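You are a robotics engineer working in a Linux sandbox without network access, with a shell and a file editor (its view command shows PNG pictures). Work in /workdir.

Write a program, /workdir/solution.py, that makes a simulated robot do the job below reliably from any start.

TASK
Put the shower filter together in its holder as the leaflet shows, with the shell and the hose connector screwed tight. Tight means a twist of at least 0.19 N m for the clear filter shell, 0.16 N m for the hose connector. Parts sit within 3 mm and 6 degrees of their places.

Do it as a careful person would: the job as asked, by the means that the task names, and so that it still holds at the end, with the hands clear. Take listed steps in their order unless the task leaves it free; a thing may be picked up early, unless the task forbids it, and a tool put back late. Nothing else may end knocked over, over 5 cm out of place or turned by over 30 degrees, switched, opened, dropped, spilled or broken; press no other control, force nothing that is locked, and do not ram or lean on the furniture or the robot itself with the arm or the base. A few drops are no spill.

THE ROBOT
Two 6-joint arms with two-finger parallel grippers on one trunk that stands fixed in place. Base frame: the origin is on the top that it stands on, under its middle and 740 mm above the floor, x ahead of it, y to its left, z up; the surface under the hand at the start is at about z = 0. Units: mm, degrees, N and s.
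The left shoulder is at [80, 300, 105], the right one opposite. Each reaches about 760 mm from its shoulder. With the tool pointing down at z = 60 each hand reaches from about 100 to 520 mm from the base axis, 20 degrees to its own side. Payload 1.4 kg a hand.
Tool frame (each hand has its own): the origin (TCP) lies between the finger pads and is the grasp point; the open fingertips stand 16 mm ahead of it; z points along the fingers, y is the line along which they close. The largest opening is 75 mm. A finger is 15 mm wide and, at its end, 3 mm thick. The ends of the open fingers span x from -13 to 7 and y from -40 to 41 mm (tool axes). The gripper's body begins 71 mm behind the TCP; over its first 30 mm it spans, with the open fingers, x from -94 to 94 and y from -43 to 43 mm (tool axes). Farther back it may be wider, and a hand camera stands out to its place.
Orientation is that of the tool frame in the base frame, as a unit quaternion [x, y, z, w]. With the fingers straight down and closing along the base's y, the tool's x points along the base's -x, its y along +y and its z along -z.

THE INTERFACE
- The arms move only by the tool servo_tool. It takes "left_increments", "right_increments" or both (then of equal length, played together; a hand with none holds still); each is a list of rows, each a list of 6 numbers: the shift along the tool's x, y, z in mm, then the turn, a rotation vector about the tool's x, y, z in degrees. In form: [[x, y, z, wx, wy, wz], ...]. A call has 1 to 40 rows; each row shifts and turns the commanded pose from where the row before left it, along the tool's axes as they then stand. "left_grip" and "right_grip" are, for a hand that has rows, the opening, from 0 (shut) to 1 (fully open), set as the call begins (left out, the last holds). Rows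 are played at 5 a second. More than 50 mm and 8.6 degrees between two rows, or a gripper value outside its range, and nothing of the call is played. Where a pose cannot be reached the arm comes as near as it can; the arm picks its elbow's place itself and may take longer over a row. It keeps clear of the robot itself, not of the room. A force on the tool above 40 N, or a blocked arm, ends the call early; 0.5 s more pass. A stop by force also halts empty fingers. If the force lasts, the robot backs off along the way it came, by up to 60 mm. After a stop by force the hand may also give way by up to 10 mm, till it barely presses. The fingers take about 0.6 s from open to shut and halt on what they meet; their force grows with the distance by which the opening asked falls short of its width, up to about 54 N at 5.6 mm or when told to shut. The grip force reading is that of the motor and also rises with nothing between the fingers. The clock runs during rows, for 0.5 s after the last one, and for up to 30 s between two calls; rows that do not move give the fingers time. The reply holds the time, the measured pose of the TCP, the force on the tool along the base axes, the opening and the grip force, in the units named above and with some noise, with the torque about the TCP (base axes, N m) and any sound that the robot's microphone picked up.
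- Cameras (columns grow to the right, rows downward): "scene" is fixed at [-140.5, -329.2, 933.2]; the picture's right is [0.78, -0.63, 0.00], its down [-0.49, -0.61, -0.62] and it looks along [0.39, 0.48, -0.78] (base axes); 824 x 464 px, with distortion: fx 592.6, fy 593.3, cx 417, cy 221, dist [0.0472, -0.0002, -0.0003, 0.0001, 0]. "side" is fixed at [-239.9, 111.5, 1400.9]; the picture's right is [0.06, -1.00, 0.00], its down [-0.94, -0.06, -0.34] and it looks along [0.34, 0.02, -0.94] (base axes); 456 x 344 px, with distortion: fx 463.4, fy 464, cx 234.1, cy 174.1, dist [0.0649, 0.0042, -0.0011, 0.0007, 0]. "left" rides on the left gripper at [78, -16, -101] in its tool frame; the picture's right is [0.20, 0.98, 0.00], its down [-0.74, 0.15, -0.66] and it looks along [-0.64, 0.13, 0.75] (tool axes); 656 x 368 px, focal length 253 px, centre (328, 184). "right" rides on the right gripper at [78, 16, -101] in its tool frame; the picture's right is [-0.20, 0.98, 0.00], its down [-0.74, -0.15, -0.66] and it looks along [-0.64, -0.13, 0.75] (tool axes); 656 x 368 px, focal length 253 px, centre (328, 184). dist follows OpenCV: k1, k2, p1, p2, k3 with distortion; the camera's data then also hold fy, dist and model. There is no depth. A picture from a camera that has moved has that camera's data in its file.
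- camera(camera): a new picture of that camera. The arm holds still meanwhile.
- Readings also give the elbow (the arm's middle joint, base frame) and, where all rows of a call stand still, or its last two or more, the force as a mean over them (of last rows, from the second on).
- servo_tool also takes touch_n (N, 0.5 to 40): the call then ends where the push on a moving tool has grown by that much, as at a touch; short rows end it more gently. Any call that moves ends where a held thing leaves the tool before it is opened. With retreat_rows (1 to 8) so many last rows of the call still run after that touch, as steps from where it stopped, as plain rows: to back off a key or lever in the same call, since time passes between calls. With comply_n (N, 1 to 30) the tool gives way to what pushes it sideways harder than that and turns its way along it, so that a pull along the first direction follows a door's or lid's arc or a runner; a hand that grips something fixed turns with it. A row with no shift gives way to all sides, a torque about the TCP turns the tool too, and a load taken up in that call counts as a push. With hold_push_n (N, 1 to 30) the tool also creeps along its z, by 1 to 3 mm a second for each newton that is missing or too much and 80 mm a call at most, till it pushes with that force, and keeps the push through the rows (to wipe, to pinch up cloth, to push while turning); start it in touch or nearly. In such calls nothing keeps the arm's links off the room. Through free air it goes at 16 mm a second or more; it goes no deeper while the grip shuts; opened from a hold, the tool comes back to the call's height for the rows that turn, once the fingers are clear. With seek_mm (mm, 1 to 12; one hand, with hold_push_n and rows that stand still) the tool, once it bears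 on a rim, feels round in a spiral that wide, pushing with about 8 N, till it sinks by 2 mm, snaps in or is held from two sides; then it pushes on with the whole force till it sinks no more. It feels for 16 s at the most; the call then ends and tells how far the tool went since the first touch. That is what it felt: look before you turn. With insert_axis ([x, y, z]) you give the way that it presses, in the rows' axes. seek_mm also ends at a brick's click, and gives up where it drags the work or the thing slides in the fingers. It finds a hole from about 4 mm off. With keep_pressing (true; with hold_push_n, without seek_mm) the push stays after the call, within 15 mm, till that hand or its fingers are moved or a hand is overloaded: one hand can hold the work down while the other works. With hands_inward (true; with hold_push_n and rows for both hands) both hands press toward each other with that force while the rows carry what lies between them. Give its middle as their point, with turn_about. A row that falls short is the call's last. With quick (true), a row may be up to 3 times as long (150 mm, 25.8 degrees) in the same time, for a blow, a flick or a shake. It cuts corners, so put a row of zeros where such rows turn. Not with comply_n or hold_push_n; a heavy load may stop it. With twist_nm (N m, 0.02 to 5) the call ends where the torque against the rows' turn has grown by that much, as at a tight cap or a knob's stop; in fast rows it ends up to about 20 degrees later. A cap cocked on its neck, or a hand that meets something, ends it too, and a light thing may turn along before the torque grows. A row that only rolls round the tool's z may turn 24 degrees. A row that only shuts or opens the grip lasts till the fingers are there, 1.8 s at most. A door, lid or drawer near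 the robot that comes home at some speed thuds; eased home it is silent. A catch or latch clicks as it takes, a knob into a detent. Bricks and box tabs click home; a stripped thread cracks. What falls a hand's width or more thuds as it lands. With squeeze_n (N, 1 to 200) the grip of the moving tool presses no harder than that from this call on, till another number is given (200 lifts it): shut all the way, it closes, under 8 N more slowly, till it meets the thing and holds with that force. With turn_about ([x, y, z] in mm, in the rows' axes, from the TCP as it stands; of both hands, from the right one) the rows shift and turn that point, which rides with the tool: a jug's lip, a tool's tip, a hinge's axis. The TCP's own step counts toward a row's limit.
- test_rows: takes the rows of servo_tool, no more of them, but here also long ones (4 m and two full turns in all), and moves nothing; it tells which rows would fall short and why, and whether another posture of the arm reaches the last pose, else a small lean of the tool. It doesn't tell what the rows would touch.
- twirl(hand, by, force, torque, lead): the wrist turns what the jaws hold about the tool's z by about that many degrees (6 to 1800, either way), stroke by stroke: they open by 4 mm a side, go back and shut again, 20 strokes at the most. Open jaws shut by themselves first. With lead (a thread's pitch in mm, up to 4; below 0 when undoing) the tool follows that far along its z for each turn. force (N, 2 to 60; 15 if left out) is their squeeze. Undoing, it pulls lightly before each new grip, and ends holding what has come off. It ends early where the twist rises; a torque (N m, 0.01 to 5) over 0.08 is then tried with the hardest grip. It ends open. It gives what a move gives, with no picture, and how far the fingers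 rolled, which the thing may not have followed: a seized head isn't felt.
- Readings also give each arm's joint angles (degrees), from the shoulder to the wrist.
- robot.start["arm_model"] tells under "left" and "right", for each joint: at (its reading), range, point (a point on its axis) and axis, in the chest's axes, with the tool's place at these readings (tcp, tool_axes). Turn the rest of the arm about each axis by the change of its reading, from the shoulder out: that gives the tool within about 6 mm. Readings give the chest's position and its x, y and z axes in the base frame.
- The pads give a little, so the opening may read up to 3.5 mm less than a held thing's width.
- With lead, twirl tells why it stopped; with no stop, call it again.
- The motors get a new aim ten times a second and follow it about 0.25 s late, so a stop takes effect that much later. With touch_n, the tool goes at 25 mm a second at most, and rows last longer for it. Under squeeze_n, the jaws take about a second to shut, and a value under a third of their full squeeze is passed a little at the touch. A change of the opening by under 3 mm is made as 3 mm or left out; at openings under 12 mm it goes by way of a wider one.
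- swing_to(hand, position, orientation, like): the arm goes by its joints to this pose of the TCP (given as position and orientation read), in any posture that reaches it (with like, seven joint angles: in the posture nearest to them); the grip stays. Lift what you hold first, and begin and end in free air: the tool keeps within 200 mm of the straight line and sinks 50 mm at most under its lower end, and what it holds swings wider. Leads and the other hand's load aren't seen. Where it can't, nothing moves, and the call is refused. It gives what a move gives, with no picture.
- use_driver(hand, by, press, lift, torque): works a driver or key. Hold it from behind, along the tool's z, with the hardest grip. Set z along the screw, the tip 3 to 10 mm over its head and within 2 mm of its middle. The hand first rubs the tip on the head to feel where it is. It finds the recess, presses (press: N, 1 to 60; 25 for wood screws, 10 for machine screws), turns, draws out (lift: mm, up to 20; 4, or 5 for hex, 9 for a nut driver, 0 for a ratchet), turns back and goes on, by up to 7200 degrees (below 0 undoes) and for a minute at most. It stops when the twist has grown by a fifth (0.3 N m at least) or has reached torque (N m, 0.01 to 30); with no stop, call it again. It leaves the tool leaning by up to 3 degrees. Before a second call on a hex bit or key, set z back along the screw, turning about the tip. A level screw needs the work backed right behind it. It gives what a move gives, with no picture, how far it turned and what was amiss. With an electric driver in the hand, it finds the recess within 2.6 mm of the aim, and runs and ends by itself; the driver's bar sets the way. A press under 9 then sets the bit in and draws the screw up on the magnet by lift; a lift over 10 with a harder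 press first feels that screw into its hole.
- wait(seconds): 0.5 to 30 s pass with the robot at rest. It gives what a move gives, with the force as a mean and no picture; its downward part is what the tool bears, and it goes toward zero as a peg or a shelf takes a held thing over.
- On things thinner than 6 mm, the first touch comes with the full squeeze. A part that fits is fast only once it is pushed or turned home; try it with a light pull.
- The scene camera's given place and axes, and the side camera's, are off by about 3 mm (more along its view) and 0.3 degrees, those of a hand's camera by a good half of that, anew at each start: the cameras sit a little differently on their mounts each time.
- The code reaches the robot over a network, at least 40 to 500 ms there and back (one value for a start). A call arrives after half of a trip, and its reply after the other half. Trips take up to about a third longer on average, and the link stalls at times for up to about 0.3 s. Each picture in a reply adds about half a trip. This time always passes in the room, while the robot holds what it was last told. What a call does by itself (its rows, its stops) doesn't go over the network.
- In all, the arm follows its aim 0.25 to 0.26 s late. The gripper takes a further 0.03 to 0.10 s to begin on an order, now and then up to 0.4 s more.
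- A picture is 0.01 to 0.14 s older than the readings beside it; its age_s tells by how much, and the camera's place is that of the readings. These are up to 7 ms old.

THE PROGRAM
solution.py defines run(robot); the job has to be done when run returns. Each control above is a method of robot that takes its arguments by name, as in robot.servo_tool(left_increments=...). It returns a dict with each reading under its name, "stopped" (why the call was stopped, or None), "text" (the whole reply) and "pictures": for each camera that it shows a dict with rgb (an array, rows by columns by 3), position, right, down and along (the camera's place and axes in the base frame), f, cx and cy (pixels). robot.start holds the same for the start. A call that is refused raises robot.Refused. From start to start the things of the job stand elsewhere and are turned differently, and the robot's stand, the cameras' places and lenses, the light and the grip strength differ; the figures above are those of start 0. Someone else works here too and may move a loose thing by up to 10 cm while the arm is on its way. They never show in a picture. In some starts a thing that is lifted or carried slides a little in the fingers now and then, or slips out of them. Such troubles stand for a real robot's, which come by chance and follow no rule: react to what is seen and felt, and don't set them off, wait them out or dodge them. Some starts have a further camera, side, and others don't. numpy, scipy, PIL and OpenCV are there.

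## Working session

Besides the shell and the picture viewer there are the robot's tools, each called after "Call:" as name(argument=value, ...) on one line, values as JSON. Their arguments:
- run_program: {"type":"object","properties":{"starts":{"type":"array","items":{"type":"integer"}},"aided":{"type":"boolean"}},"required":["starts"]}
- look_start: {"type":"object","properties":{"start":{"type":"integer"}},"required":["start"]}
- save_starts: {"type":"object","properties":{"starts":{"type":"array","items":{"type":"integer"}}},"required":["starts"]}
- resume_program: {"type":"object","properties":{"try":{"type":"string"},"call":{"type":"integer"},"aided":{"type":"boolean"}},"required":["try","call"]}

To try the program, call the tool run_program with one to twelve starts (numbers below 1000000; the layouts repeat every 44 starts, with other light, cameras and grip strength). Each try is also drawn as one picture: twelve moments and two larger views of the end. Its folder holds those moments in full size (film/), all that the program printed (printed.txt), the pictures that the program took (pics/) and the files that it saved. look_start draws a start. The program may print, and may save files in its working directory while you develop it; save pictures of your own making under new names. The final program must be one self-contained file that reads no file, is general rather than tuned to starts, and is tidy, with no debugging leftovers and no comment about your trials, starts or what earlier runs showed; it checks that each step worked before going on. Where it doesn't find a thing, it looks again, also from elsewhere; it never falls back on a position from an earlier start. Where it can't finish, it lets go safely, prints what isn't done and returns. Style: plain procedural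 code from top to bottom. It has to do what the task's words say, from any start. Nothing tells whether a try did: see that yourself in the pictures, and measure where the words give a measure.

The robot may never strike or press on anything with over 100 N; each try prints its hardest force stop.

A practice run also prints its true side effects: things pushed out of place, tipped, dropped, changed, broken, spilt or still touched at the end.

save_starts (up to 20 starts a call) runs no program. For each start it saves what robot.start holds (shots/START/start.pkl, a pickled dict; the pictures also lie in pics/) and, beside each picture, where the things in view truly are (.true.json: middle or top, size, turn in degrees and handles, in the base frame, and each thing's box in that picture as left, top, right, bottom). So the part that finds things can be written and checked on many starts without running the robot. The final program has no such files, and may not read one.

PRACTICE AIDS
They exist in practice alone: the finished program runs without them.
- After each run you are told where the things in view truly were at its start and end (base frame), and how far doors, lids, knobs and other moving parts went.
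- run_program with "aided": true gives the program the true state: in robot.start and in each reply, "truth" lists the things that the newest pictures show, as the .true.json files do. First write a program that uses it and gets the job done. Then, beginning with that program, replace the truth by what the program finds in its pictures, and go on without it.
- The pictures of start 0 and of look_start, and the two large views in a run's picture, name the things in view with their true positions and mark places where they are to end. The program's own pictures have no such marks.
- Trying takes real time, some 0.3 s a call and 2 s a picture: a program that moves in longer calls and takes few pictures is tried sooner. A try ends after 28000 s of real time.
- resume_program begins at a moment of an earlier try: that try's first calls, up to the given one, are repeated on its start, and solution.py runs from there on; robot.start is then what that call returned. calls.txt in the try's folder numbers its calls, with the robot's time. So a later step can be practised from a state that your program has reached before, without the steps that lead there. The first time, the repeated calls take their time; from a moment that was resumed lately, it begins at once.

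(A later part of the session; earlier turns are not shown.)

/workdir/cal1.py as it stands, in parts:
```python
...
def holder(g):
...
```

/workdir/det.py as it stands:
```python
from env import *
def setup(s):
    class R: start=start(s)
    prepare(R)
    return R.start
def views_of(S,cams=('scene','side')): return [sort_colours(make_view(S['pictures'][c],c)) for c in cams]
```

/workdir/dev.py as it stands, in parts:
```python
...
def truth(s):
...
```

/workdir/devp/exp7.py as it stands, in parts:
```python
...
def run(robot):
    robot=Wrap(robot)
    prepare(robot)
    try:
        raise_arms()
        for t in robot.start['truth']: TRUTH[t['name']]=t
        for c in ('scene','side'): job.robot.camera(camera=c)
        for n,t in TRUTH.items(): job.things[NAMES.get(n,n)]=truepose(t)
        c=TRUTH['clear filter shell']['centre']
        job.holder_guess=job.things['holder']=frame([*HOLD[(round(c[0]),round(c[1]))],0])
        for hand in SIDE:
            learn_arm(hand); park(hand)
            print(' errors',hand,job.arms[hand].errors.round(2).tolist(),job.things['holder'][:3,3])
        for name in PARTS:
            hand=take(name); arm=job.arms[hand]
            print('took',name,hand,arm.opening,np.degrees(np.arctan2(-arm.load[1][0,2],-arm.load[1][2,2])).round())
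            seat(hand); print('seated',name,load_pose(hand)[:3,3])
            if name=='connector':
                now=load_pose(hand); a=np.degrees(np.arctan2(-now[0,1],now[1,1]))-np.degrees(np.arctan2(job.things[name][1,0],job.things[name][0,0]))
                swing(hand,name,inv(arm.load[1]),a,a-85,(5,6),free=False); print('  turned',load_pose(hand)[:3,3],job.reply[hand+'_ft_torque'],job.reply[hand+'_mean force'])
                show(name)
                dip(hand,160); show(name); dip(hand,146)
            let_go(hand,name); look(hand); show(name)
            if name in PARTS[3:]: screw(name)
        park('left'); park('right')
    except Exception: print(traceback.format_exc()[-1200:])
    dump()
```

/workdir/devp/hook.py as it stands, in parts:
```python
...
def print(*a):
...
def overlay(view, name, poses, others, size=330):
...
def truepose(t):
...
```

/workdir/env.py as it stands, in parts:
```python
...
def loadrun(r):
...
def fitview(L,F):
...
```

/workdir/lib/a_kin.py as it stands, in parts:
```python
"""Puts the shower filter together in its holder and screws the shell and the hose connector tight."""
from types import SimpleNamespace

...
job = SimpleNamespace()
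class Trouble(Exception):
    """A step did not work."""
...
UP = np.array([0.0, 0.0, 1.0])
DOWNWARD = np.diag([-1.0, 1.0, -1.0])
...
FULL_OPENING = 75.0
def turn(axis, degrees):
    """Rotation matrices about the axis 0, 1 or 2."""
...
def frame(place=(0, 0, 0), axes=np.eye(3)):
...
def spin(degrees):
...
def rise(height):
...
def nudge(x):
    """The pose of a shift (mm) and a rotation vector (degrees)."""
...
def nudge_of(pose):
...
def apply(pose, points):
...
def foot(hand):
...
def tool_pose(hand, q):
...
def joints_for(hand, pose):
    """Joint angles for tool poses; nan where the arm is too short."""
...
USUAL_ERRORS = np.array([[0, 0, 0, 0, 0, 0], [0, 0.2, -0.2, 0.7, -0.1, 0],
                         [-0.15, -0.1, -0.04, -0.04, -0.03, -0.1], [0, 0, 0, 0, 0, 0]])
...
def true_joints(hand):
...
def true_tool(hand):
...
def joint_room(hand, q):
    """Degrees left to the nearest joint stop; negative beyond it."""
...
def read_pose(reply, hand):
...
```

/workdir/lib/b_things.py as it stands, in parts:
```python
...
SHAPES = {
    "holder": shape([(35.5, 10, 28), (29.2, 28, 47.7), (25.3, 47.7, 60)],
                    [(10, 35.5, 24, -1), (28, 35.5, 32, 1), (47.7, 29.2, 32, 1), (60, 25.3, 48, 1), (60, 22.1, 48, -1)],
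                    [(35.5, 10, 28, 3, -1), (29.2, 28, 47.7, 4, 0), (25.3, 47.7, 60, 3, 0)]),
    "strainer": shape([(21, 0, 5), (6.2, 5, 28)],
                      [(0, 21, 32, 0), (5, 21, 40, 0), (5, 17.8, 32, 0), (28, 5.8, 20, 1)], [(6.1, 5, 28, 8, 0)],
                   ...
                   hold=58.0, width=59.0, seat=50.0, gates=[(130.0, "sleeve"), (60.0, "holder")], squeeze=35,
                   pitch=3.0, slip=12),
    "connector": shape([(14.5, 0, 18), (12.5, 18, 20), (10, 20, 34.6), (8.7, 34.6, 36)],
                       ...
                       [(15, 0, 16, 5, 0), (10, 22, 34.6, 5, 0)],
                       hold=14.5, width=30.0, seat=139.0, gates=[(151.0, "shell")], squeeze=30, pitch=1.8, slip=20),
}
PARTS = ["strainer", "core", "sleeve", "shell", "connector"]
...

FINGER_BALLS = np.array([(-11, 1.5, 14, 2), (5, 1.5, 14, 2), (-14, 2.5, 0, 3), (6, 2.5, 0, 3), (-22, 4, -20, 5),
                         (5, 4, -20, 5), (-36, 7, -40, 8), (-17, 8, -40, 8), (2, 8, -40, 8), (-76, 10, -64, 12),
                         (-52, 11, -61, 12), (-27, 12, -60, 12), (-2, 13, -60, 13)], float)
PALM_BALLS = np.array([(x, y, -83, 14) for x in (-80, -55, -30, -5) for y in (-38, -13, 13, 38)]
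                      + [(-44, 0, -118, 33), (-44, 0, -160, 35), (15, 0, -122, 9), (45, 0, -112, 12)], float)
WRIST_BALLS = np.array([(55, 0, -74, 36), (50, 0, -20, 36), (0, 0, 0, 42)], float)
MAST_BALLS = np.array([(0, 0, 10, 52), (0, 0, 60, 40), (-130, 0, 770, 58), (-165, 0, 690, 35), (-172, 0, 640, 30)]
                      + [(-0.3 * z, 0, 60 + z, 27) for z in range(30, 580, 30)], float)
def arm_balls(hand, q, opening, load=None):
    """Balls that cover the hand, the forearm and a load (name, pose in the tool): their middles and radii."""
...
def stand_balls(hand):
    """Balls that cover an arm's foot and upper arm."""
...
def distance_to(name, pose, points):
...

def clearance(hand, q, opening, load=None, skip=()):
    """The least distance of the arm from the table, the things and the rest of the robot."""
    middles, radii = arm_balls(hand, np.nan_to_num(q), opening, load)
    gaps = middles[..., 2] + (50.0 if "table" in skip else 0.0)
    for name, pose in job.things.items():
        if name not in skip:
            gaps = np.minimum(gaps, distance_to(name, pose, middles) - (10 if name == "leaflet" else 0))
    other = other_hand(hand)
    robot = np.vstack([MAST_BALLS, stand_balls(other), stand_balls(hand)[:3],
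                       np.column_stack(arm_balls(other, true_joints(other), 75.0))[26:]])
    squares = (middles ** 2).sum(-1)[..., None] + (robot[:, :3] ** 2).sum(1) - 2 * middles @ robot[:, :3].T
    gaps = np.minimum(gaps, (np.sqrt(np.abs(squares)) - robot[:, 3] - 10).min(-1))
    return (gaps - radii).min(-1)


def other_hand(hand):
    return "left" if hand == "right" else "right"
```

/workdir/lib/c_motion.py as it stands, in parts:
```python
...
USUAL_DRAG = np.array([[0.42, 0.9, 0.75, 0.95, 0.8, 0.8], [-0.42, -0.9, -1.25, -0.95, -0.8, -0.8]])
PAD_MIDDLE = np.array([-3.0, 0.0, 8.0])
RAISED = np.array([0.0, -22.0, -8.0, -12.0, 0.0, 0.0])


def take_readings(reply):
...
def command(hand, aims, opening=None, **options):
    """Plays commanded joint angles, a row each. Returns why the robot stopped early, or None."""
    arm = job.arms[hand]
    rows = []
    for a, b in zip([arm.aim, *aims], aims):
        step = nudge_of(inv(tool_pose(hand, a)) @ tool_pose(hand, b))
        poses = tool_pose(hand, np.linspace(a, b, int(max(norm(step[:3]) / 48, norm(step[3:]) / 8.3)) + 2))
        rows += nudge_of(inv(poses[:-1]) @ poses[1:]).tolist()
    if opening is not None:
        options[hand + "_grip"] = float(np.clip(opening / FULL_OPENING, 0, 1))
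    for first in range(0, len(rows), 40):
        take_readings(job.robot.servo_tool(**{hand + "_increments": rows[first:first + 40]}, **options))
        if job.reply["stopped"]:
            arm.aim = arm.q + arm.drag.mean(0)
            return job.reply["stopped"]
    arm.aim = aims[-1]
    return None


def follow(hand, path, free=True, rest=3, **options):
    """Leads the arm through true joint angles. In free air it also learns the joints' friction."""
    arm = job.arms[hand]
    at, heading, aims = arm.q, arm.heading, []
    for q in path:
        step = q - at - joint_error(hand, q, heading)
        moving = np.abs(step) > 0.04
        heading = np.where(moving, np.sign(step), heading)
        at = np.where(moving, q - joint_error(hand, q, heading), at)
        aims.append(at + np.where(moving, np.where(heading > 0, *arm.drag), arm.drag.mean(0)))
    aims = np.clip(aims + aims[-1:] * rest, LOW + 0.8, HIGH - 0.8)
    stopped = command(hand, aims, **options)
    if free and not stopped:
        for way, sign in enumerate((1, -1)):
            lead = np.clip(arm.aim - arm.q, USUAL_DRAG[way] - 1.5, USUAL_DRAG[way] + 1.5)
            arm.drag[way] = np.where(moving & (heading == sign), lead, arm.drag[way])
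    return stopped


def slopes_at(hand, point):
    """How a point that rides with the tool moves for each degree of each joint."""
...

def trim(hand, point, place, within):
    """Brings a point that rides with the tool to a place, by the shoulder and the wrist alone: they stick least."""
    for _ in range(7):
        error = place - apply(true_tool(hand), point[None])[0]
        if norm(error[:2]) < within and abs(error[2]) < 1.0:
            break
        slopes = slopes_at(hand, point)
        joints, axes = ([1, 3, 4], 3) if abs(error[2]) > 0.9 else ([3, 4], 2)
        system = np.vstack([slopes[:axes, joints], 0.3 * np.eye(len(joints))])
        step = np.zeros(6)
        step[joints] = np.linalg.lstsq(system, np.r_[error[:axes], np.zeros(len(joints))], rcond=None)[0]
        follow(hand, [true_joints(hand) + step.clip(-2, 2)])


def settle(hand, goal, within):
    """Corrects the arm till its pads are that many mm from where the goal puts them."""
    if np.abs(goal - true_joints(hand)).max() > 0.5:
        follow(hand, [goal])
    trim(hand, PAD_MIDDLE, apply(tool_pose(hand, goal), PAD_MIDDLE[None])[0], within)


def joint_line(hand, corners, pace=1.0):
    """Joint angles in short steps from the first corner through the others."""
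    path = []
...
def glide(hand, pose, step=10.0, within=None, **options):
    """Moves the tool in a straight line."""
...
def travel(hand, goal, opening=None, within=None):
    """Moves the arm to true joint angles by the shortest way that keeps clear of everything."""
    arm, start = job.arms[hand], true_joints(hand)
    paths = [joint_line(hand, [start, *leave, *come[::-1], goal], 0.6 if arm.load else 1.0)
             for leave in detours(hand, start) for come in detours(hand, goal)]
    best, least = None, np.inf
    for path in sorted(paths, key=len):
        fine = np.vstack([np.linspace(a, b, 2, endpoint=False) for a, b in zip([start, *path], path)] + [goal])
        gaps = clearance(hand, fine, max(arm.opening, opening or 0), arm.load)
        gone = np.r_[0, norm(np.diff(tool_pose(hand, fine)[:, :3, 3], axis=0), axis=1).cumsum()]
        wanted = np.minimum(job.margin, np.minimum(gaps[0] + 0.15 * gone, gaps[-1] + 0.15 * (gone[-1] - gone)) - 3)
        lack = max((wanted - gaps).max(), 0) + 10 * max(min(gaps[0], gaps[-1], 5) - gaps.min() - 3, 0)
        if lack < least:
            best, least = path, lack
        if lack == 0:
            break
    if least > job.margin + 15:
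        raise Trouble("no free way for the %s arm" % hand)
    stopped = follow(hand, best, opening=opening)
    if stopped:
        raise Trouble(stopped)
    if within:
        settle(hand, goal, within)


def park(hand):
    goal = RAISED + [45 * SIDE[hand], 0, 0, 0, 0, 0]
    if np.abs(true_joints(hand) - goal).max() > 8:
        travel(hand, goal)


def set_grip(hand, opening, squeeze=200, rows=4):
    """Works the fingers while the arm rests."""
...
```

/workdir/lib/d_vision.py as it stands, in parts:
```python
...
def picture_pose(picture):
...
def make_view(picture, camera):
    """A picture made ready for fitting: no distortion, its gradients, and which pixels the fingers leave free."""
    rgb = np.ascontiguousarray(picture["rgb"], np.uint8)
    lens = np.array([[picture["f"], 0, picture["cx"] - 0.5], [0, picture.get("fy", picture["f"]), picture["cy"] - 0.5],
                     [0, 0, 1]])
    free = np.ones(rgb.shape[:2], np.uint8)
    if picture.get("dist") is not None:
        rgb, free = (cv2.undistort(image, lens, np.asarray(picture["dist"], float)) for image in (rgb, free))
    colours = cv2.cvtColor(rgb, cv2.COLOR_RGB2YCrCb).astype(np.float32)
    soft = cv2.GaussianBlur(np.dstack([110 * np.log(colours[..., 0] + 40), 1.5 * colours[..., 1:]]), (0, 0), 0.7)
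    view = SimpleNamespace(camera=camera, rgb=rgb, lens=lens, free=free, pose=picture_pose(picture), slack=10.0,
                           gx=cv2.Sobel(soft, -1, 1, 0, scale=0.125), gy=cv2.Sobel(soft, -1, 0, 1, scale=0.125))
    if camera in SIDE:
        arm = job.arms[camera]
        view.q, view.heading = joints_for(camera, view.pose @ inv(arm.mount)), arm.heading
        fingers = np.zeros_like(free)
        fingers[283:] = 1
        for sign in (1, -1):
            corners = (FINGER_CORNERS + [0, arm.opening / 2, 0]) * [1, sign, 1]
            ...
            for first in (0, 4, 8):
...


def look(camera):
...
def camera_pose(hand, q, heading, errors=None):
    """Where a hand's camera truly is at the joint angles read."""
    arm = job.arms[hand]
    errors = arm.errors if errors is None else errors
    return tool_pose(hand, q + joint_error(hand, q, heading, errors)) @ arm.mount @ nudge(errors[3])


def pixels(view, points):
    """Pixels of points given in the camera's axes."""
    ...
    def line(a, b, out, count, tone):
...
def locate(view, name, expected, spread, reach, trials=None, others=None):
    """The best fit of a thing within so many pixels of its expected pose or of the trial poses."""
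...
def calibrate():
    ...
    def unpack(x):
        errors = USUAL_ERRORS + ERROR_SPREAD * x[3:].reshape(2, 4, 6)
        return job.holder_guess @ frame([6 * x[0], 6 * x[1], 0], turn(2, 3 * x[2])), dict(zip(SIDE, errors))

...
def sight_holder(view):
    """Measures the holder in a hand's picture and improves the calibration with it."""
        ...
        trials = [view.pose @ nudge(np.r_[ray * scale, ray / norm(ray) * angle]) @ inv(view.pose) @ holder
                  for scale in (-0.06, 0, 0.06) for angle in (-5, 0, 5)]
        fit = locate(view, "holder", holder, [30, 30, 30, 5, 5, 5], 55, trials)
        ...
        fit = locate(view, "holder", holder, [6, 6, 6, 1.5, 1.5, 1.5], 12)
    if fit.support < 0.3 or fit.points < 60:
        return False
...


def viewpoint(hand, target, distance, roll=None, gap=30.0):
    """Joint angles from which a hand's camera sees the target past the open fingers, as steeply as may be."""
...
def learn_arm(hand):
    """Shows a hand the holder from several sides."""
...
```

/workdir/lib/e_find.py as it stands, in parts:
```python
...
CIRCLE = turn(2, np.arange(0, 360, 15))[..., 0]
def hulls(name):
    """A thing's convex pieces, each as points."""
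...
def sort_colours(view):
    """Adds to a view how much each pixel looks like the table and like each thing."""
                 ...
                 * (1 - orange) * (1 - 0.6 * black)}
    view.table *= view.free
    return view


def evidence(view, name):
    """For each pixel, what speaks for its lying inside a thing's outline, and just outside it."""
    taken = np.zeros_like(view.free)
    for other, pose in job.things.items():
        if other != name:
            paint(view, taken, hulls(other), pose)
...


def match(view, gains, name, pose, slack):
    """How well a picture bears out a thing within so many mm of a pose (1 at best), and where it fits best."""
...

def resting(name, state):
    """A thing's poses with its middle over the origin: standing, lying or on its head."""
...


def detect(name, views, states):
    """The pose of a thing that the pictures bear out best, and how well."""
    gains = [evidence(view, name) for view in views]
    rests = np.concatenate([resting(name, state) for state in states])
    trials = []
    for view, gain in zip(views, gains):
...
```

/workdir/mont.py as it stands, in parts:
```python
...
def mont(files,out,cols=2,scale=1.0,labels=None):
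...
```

```bash
cd /workdir; cat > t3.py <<'EOF'
from det import *
setup(13)
D=pickle.load(open('runs/013_start13/data.pkl','rb'))
job.arms['right'].errors=np.array([[-0.91, 1.22, -0.18, 3.41, -0.04, 1.32], [-0.0, 0.08, -0.22, 0.88, -0.16, -0.01], [-0.13, -0.1, -0.04, -0.08, -0.04, -0.06], [0.29, 0.97, -0.37, -0.0, -0.04, -0.05]])
take_readings(D['r']); ims=[]
print([t for t in D['scene']['truth'] if 'sleeve' in t['name']])
for c,sc in (('scene',4),('side',7)):
    v=make_view(D[c]['pictures'][c],c)
    m,r=arm_balls('right',true_joints('right'),75.); m=m+[10,0,0]
    seen=apply(inv(v.pose),m); uv=pixels(v,seen); lo=(uv[:46].mean(0)-440/sc).astype(int)
    im=cv2.resize(bgr(v.rgb)[lo[1]:lo[1]+800//sc,lo[0]:lo[0]+800//sc],None,fx=sc,fy=sc,interpolation=cv2.INTER_CUBIC)
    im=(255*(im/255.)**.6).astype(np.uint8); im0=im.copy()
    for p,z,rr in zip(uv,seen[:,2],r): cv2.circle(im,tuple(((p-lo+.5)*sc).astype(int).tolist()),int(rr*v.lens[0,0]/z*sc),(0,0,255))
    ims+=[im0,im]
mont(ims[:2],'v/a.png',2)
EOF
python3 t3.py
```

```text
[{'name': 'pleated sleeve', 'centre': [295.0, 44.0, 95.0], 'size': [41.0, 41.0, 75.0], 'yaw': 43.0, 'tilt': 13, 'foot_top_z': [53.0, 137.0]}]
```

View /workdir/v/a.png

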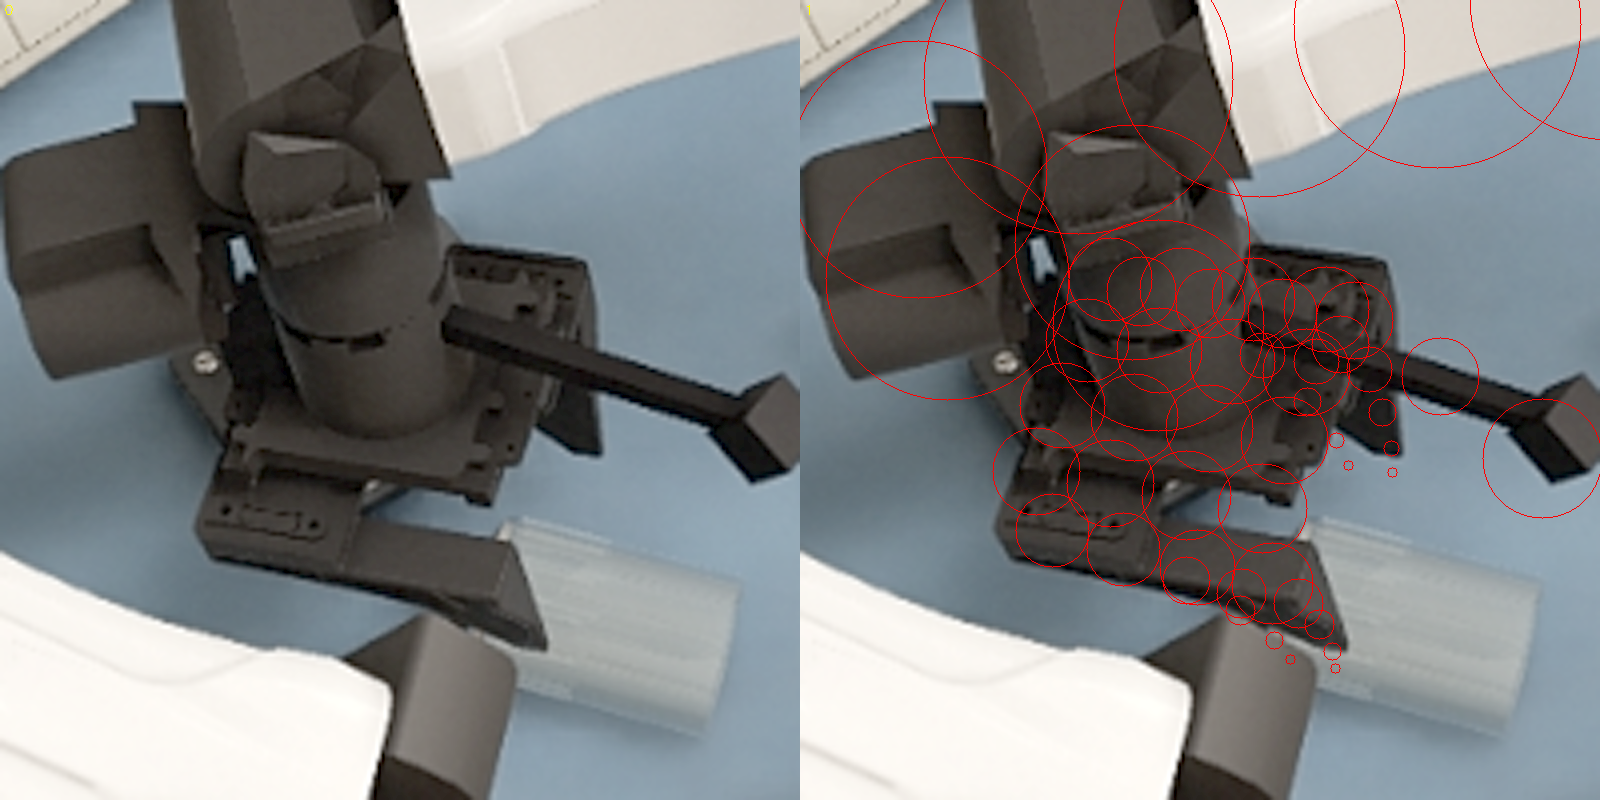

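```bash
cd /workdir; cat > t3.py <<'EOF'
from env import *
ims=[];lab=[]
for r,ks in (('011_start13',[57,58,71,34]),('011_start2',[46,48])):
    L=loadrun(r)
    for k in ks:
        F=L['fits'][k]; v=fitview(L,F); ims.append(overlay(v,F['name'],[F['pose']],F['others'],460)); lab.append(f"{k} {F['name']} {F['support']:.2f}")
for r in ('009_start13','010_start13','010_start8'):
    L=loadrun(r); print(r,[(i,F['caller'],round(F['support'],2)) for i,F in enumerate(L['fits']) if F['name']=='connector'])
mont(ims,'v/a.png',3,labels=lab)
EOF
python3 t3.py
```

```text
009_start13 [(32, 'see_part', np.float64(0.03)), (33, 'see_part', np.float64(0.25)), (34, 'see_part', np.float64(0.3)), (35, 'see_load', np.float64(0.23)), (37, 'see_load', np.float64(0.24)), (40, 'see_load', np.float64(0.23)), (43, 'see_load', np.float64(0.23)), (46, 'see_load', np.float64(0.22))]Traceback (most recent call last):
  File "/workdir/t3.py", line 8, in <module>
    L=loadrun(r); print(r,[(i,F['caller'],round(F['support'],2)) for i,F in enumerate(L['fits']) if F['name']=='connector'])
  File "/workdir/env.py", line 8, in loadrun
    d=rundir(r); L=pickle.load(open(d+'/log.pkl','rb')); L['dir']=d
                               ~~~~^^^^^^^^^^^^^^^^^^^
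FileNotFoundError: [Errno 2] No such file or directory: '/workdir/runs/010_start13/log.pkl'
```

View /workdir/v/a.png

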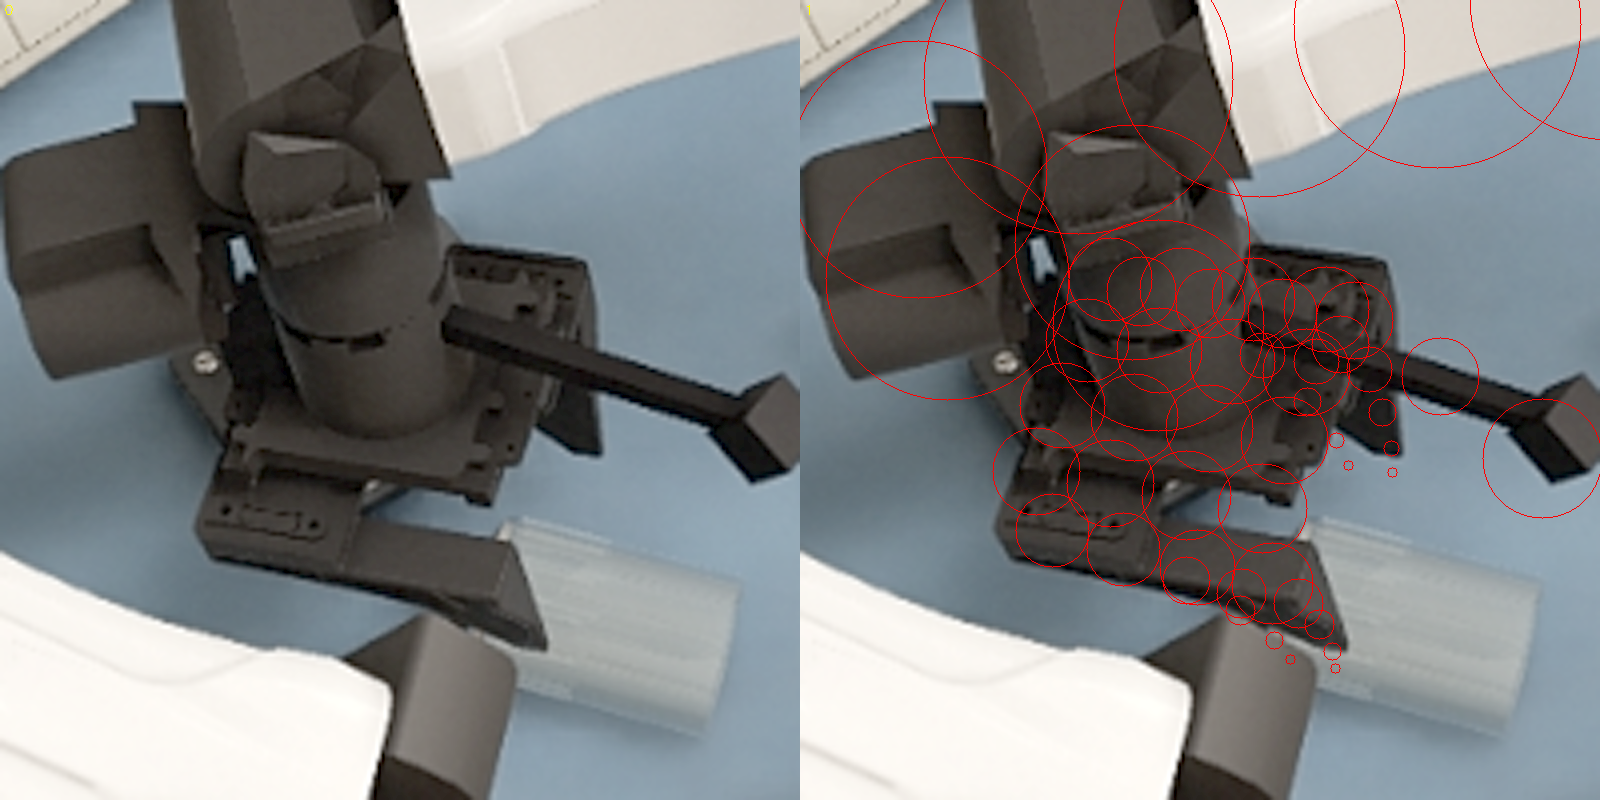

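```bash
cd /workdir; cat > t3.py <<'EOF'
from env import *
ims=[];lab=[]
for r,ks in (('011_start13',[57,58,71,34]),('011_start2',[48]),('009_start13',[34,37])):
    L=loadrun(r)
    for k in ks:
        F=L['fits'][k]; v=fitview(L,F); ims.append(overlay(v,F['name'],[F['pose']],F['others'],400)); lab.append(f"{k} {F['name']} {F['support']:.2f}")
mont(ims,'v/a.png',4,labels=lab)
EOF
python3 t3.py
```

```text
(no output)
```

View /workdir/v/a.png

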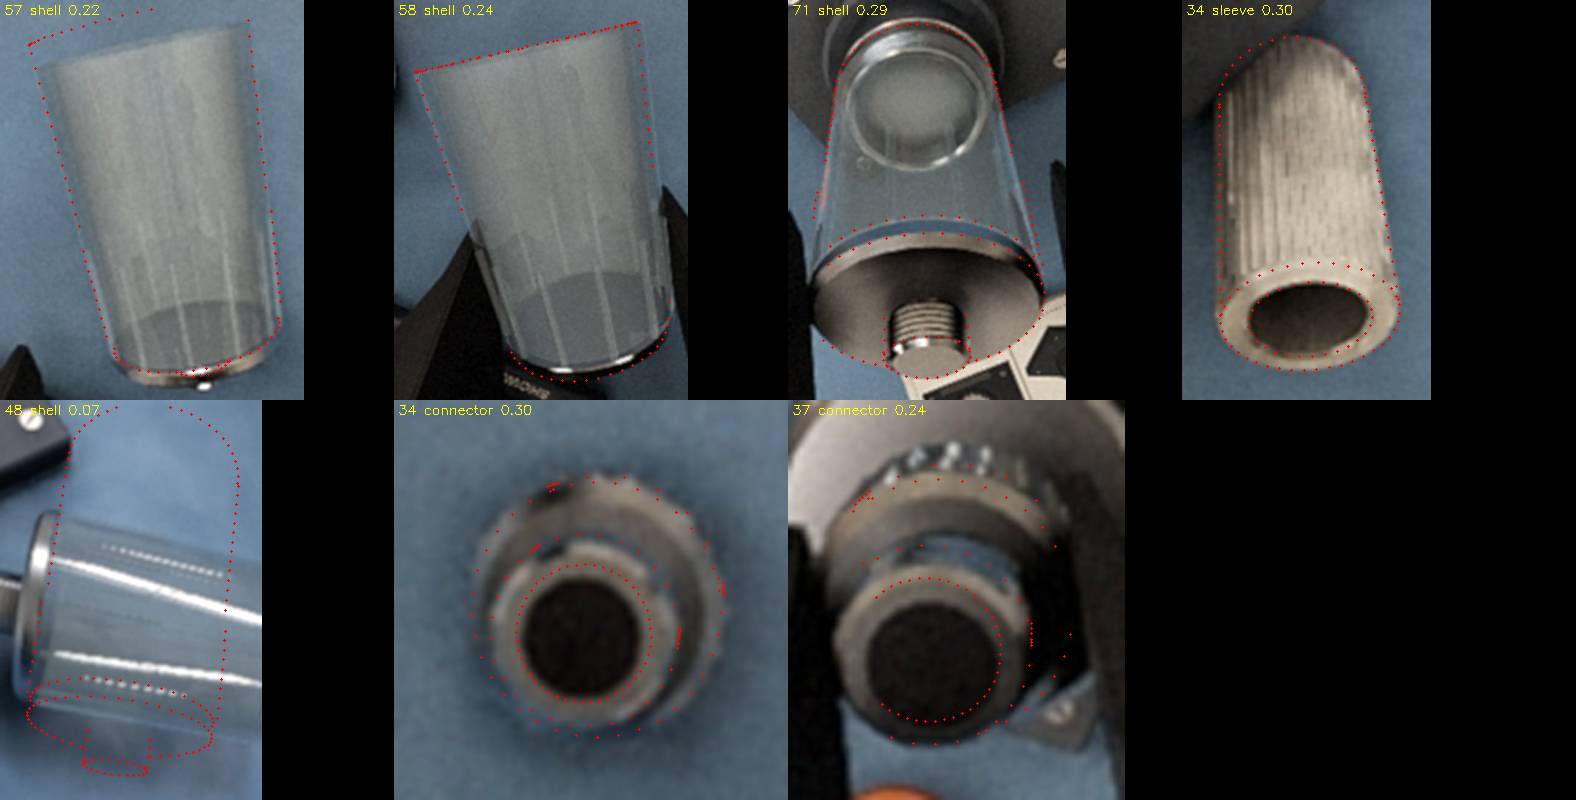

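```bash
cd /workdir; grep -h "stopped in" runs/*/log.txt runs/*/printed.txt 2>/dev/null | cut -c1-260 | sed 's/^ *[0-9.]* *//' | awk '!s[substr($0,30,60)]++' | head -8; python3 - <<'EOF'
from env import *
for r in ('007','008'):
  try:
    L=loadrun(r)
  except Exception as e: print(r,e); continue
  for i,(k,kw,o) in enumerate(L['rec']):
    if 'twist_nm' in kw:
        h='left' if 'left_increments' in kw else 'right'
        print(r,i+1,kw['twist_nm'],len(kw[h+'_increments']),np.round(norm(kw[h+'_increments'][1][3:]),1),o[h+'_ft_torque'],o[h+'_finger_force'],(o['stopped'] or '')[:150])
L=loadrun('011_start13'); print(L['rec'][299][2]['text']); print(L['rec'][299][2].keys())
EOF
```

```text
REPLY 369 stopped in row 6 (right hand): the held thing left the tool; the commanded pose is now the measured one ["right joints allow a turn about the tool's z of: [50.0, -190.0]", 'stopped in row 6 (right hand): the held thing left the tool; the com
<run_path>.Trouble: stopped in row 6 (right hand): the held thing left the tool; the commanded pose is now the measured one
time: 587.3
left_position: [229.1, 462.0, 337.8]
left_orientation: [-0.367, 0.839, 0.132, 0.379]
left_contact_force: [-0.3, 0.3, -0.2]
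left_ft_torque: [-0.05, 0.0, 0.0]
left_grip_width: 75.0
left_finger_force: 0.1
left_joint angles: [-45.7, -23.2, 0.0, 79.7, 76.2, 87.8, 2.5]
left_elbow: [1.8, 240.1, 348.0]
right_position: [289.4, 57.8, 130.8]
right_orientation: [0.179, 0.978, 0.023, 0.103]
right_contact_force: [-0.8, -1.8, -0.8]
right_ft_torque: [0.04, 0.01, 0.03]
right_grip_width: 75.0
right_finger_force: 0.1
right_joint angles: [55.4, 31.0, 0.0, 62.6, 79.0, 99.7, 75.6]
right_elbow: [149.1, -171.0, 331.0]
right joints allow a turn about the tool's z of: [40.0, -200.0]
chest position: [0.0, -0.1, 105.1]
chest axes: [[1.0, 0.0, 0.0], [0.0, 1.0, 0.0], [0.0, 0.0, 1.0]]
dict_keys(['stopped', 'text', 'time', 'left_position', 'left_orientation', 'left_contact_force', 'left_ft_torque', 'left_grip_width', 'left_finger_force', 'left_joint angles', 'left_elbow', 'right_position', 'right_orientation', 'right_contact_force', 'right_ft_torque', 'right_grip_width', 'right_finger_force', 'right_joint angles', 'right_elbow', "right joints allow a turn about the tool's z of", 'chest position', 'chest axes', 'truth'])
```

```bash
cd /workdir; python3 - <<'EOF'
import re
def sub(f,a,b,cnt=1):
    s=open(f).read(); assert a in s,(f,a); open(f,'w').write(s.replace(a,b,cnt))
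def cut(f,a,b,new):
    s=open(f).read(); i=s.index(a); j=s.index(b,i) if b else len(s); open(f,'w').write(s[:i]+new+s[j:])
B='lib/b_things.py'
cut(B,'FINGER_BALLS =','PALM_BALLS','''FINGER_BALLS = np.array([(-11, 1.5, 14, 2), (5, 1.5, 14, 2), (-23, 3, 0, 4), (6, 2.5, 0, 3), (-41, 6, -20, 7),
                         (-18, 5, -20, 6), (5, 4, -20, 5), (-58, 8, -40, 10), (-30, 9, -40, 10), (2, 8, -40, 9),
                         (-76, 11, -62, 14), (-52, 12, -61, 14), (-27, 12, -60, 14), (-2, 13, -60, 14)], float)
''')
sub(B,'(55, 0, -74, 36), (50, 0, -20, 36), (0, 0, 0, 42)','(58, 0, -74, 41), (52, 0, -20, 40), (0, 0, 0, 44)')
sub(B,'(-130, 0, 770, 58), (-165, 0, 690, 35), (-172, 0, 640, 30)','(-120, 0, 670, 60), (-130, 0, 770, 58)')
cut(B,'def clearance','def other_hand','''def berth(name):
    """The extra room that a thing gets: the leaflet and the open stack in the holder topple easily."""
    return 12.0 if name == "leaflet" or name in job.seated[1:] and "shell" not in job.seated else 0.0


def clearance(hand, q, opening, load=None, close=()):
    """The least distance of the arm from the table, the things and the rest of the robot; it may come close to some."""
    middles, radii = arm_balls(hand, np.nan_to_num(q), opening, load)
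    gaps = middles[..., 2] + (6.0 if "table" in close else 0.0)
    for name, pose in job.things.items():
        gaps = np.minimum(gaps, distance_to(name, pose, middles) + (8.0 if name in close else -berth(name)))
    other = other_hand(hand)
    robot = np.vstack([MAST_BALLS[:14], stand_balls(other), stand_balls(hand)[:3],
                       np.column_stack(arm_balls(other, true_joints(other), FULL_OPENING))[::-1][:25]])
    squares = (middles ** 2).sum(-1)[..., None] + (robot[:, :3] ** 2).sum(1) - 2 * middles @ robot[:, :3].T
    gaps = np.minimum(gaps, (np.sqrt(np.abs(squares)) - robot[:, 3] - 5).min(-1))
    return (gaps - radii).min(-1)


''')
sub(B,'''[(0, 0, 10, 52), (0, 0, 60, 40), (-120, 0, 670, 60), (-130, 0, 770, 58)]
                      + [(-0.3 * z, 0, 60 + z, 27) for z in range(30, 580, 30)], float)''','''[(0, 0, 10, 52), (0, 0, 60, 40)] + [(-0.3 * z, 0, 60 + z, 27) for z in range(30, 580, 30)]
                      + [(-120, 0, 670, 60), (-130, 0, 770, 58)], float)''')
sub(B,"pitch=3.0, slip=12)","pitch=3.0, thread=9.0, running=25, tight=0.5)")
sub(B,"pitch=1.8, slip=20)","\n                       pitch=1.8, thread=10.0, running=35, tight=0.42)")
C='lib/c_motion.py'
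sub(C,'''        if job.reply["stopped"]:
            arm.aim = arm.q + arm.drag.mean(0)
            return job.reply["stopped"]
''','''        stopped = job.reply["stopped"]
        if stopped:
            arm.aim = arm.q
            if arm.load or "left the tool" not in stopped:
                return stopped
            return command(hand, aims[norm(aims - arm.q, axis=1).argmin():], None, **options)
''')
sub(C,'''        moving = np.abs(step) > 0.04
''','''        if aims and np.abs(step).max() < 0.04:
            aims.append(aims[-1])
            continue
        moving = np.abs(step) > 0.04
''')
cut(C,'def trim','def settle','''def trim(hand, point, place, within):
    """Brings a point that rides with the tool to a place, by the shoulder and the wrist alone.

    A joint that is to move only a little takes a run-up, for from rest it would stick or jump.
    """
    for _ in range(5):
        error = place - apply(true_tool(hand), point[None])[0]
        if norm(error[:2]) < within and abs(error[2]) < 1.5:
            break
        slopes, step = slopes_at(hand, point), np.zeros(6)
        for joints, weights in (([3, 4], np.array([1, 1, 0.1])), ([1, 3, 4], np.ones(3))):
            system = np.vstack([weights[:, None] * slopes[:, joints], 0.2 * np.eye(len(joints))])
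            step[joints] = np.linalg.lstsq(system, np.r_[weights * error, np.zeros(len(joints))], rcond=None)[0]
            left = error - slopes @ step
            if norm(left[:2]) < within and abs(left[2]) < 1.5:
                break
        step = np.where(np.abs(step) * norm(slopes, axis=0) < 0.5 * within, 0, step.clip(-2.5, 2.5))
        run_up = np.where(np.abs(step) < 0.6, -0.7 * np.sign(step), 0)
        run_up[1] = min(step[1], 0) - 0.6 if step[1] and step[1] < 0.6 else 0
        follow(hand, true_joints(hand) + ([run_up] * 3 + [step] if run_up.any() else [step]))


''')
sub(C,'''        lack = max((wanted - gaps).max(), 0) + 10 * max(min(gaps[0], gaps[-1], 5) - gaps.min() - 3, 0)
''','''        lack = max((wanted - gaps).max(), 0) + 10 * max(min(gaps[0], gaps[-1], 5) - gaps.min() - 3, 0)
        away = [norm(places[:, :2] - places[end, :2], axis=1) + places[end, 2] - 12 for end in (0, -1)]
        lack += 0.1 * max((np.minimum(np.minimum(*away), 190 if arm.load else 130) - places[:, 2]).max(), 0)
''')
sub(C,'''        gone = np.r_[0, norm(np.diff(tool_pose(hand, fine)[:, :3, 3], axis=0), axis=1).cumsum()]
        wanted = np.minimum(job.margin,''','''        places = tool_pose(hand, fine)[:, :3, 3]
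        gone = np.r_[0, norm(np.diff(places, axis=0), axis=1).cumsum()]
        wanted = np.minimum(25.0,''')
sub(C,'if least > job.margin + 15:','if least > 45:')
D='lib/d_vision.py'
sub(D,'''pose=picture_pose(picture), slack=10.0,''','''pose=job.shift @ picture_pose(picture), slack=10.0,''')
sub(D,'''        view.q, view.heading = joints_for(camera, view.pose @ inv(arm.mount)), arm.heading
''','''        view.q, view.heading = joints_for(camera, picture_pose(picture) @ inv(arm.mount)), arm.heading
        view.slack = 9.0 if len(arm.sightings) > 1 else 40.0
''')
sub(D,"frame([6 * x[0], 6 * x[1], 0], turn(2, 3 * x[2]))","frame([*(job.holder_doubt * x[:2]), 0], turn(2, 5 * x[2]))")
sub(D,"for angle in (-5, 0, 5)]","for angle in (-10, -5, 0, 5, 10)]")
sub(D,"if fit.support < 0.3 or","if fit.support < 0.27 or")
E='lib/e_find.py'
sub(E,'''def evidence(view, name):
    """For each pixel, what speaks for its lying inside a thing's outline, and just outside it."""
''','''def evidence(view, name):
    """For each pixel, what speaks for its lying inside a thing's outline, and just outside it."""
    if not hasattr(view, "like"):
        sort_colours(view)
''')
sub(E,"    view.table *= view.free\n    return view\n","    view.table *= view.free\n")
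cut(E,'def resting','def detect','''def resting(name, lying):
    """A thing's poses on the table with its middle over the origin."""
    if name not in PARTS:
        return spin(np.arange(-32, 33, 8) if name == "leaflet" else np.arange(-90, 90, 10))
    pose = frame(axes=turn(1, lying * (123 if name == "strainer" else 90))) @ rise(-SHAPES[name].height / 2)
    pose = rise(-apply(pose, np.vstack(hulls(name)))[:, 2].min()) @ pose
    return spin(np.arange(0, 360, 15) if lying else [0]) @ pose


def middle_of(name, pose):
    return pose[:3, 3] + pose[:3, 2] * (SHAPES[name].height / 2 if name in SHAPES else 0)


def about_middle(name, pose, angle):
    """The pose turned about the upright line through the thing's middle."""
    middle = frame(middle_of(name, pose))
    return middle @ spin(angle) @ inv(middle) @ pose


def upright(pose):
    return pose[2, 2] > 0.9


''')
sub(E,'def detect(name, views, states):','def detect(name, views):')
sub(E,"    rests = np.concatenate([resting(name, state) for state in states])\n","    rests = np.concatenate([resting(name, lying) for lying in (False, True)[:1 + (name in PARTS)]])\n")
open(E,'a').write('''def fit_on_table(view, name, pose):
    """Fits the edges of a loose part near a pose."""
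    spread = [8, 8, 2.5, 0.5, 0.5, 0.01] if upright(pose) else [2.5, 8, 8, 8, 0.5, 0.01]
    trials = [about_middle(name, pose, angle) for angle in ((0,) if upright(pose) else (-5, 0, 5))]
    return locate(view, name, pose, spread, 8, trials)


def see_part(view, name, slack):
    """Measures a loose part within so many mm of where it is thought to be. Returns whether it is there."""
    score, pose = match(view, evidence(view, name), name, job.things[name], slack)
    if score < 0.3:
        return False
    fit = max((fit_on_table(view, name, start) for start in (pose, job.things[name])), key=lambda fit: fit.support)
    job.things[name] = fit.pose if fit.support > 0.12 else pose
    return True


def recognise(view, name):
    """Seeks a part in the whole of a close picture, standing or lying. Returns whether it is there."""
    pose, score = detect(name, [view])
    if score < 0.42:
        return False
    gains, (x, y, _) = evidence(view, name), middle_of(name, pose)
    guesses = [frame([x, y, 0]) @ resting(name, False)[0]]
    lying = [match(view, gains, name, frame([x, y, 0]) @ rest, 15) for rest in resting(name, True)]
    best = max(lying, key=lambda m: m[0])[1]
    guesses += [best, about_middle(name, best, 180)]
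    ranked = []
    for guess in guesses:
        fit = fit_on_table(view, name, match(view, gains, name, guess, 25)[1])
        ranked.append((match(view, gains, name, fit.pose, 2)[0] + 1.5 * fit.support + 0.05 * upright(guess), fit.pose))
    job.things[name] = max(ranked, key=lambda r: r[0])[1]
    return True


def inspect(name, hand):
    """Has a close look at a part, and at its neighbours. Returns whether it is there."""
    for _ in range(3):
        middle = middle_of(name, job.things[name])
        q = viewpoint(hand, middle, 170)
        if q is None:
            hand = other_hand(hand)
            continue
        park(other_hand(hand))
        travel(hand, q, FULL_OPENING)
        view = look(hand)
        for other in PARTS:
            if other in job.things and other != name and other not in job.seated and upright(job.things[other]):
                see_part(view, other, 16)
        if not recognise(view, name):
            break
        if norm(middle_of(name, job.things[name]) - middle) < 35:
            return True
    del job.things[name]
    return False


def fixed_views():
    """The pictures of the fixed cameras, with both arms out of the way."""
    for hand in SIDE:
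        park(hand)
    return [look(camera) for camera in job.robot.start["pictures"] if camera not in SIDE]


def survey_views(near):
    """Yields pictures of the whole table from the raised hands, beginning near a place."""
    stations = [(hand, RAISED + [swing * SIDE[hand], 0, 0, 0, -38 * way * SIDE[hand], 90 * way * SIDE[hand]])
                for hand in SIDE for swing, way in ((-75, 1), (-35, 1), (10, 1), (55, -1), (-100, -1), (-55, -1), (-10, -1))]
    for hand, q in sorted(stations, key=lambda s: norm(tool_pose(*s)[:2, 3] - near[:2])):
        park(other_hand(hand))
        travel(hand, q, FULL_OPENING)
        yield look(hand)


def nearer_hand(place):
    return "left" if place[1] > 0 else "right"


def find(name):
    """Seeks a part with the fixed cameras, then with those of the hands, and has a close look at each likely spot."""
    near = job.last_seen.get(name, job.things["holder"][:3, 3])
    for views in chain([fixed_views()], ([view] for view in survey_views(near))):
        pose, score = detect(name, views)
        if score > 0.25:
            job.things[name] = pose
            if inspect(name, nearer_hand(pose[:3, 3])):
                return
    raise Trouble("the %s is nowhere to be seen" % name)


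def note_things(views):
    """Enters what the pictures show of the things that are not known yet."""
    for name in ("leaflet", "holder", "strainer", "sleeve", "core", "shell", "connector"):
        if name not in job.things:
            pose, score = detect(name, views)
            if score > (0.5 if name == "holder" else 0.3 if name == "leaflet" else 0.4):
                job.things[name] = pose
                if name == "holder":
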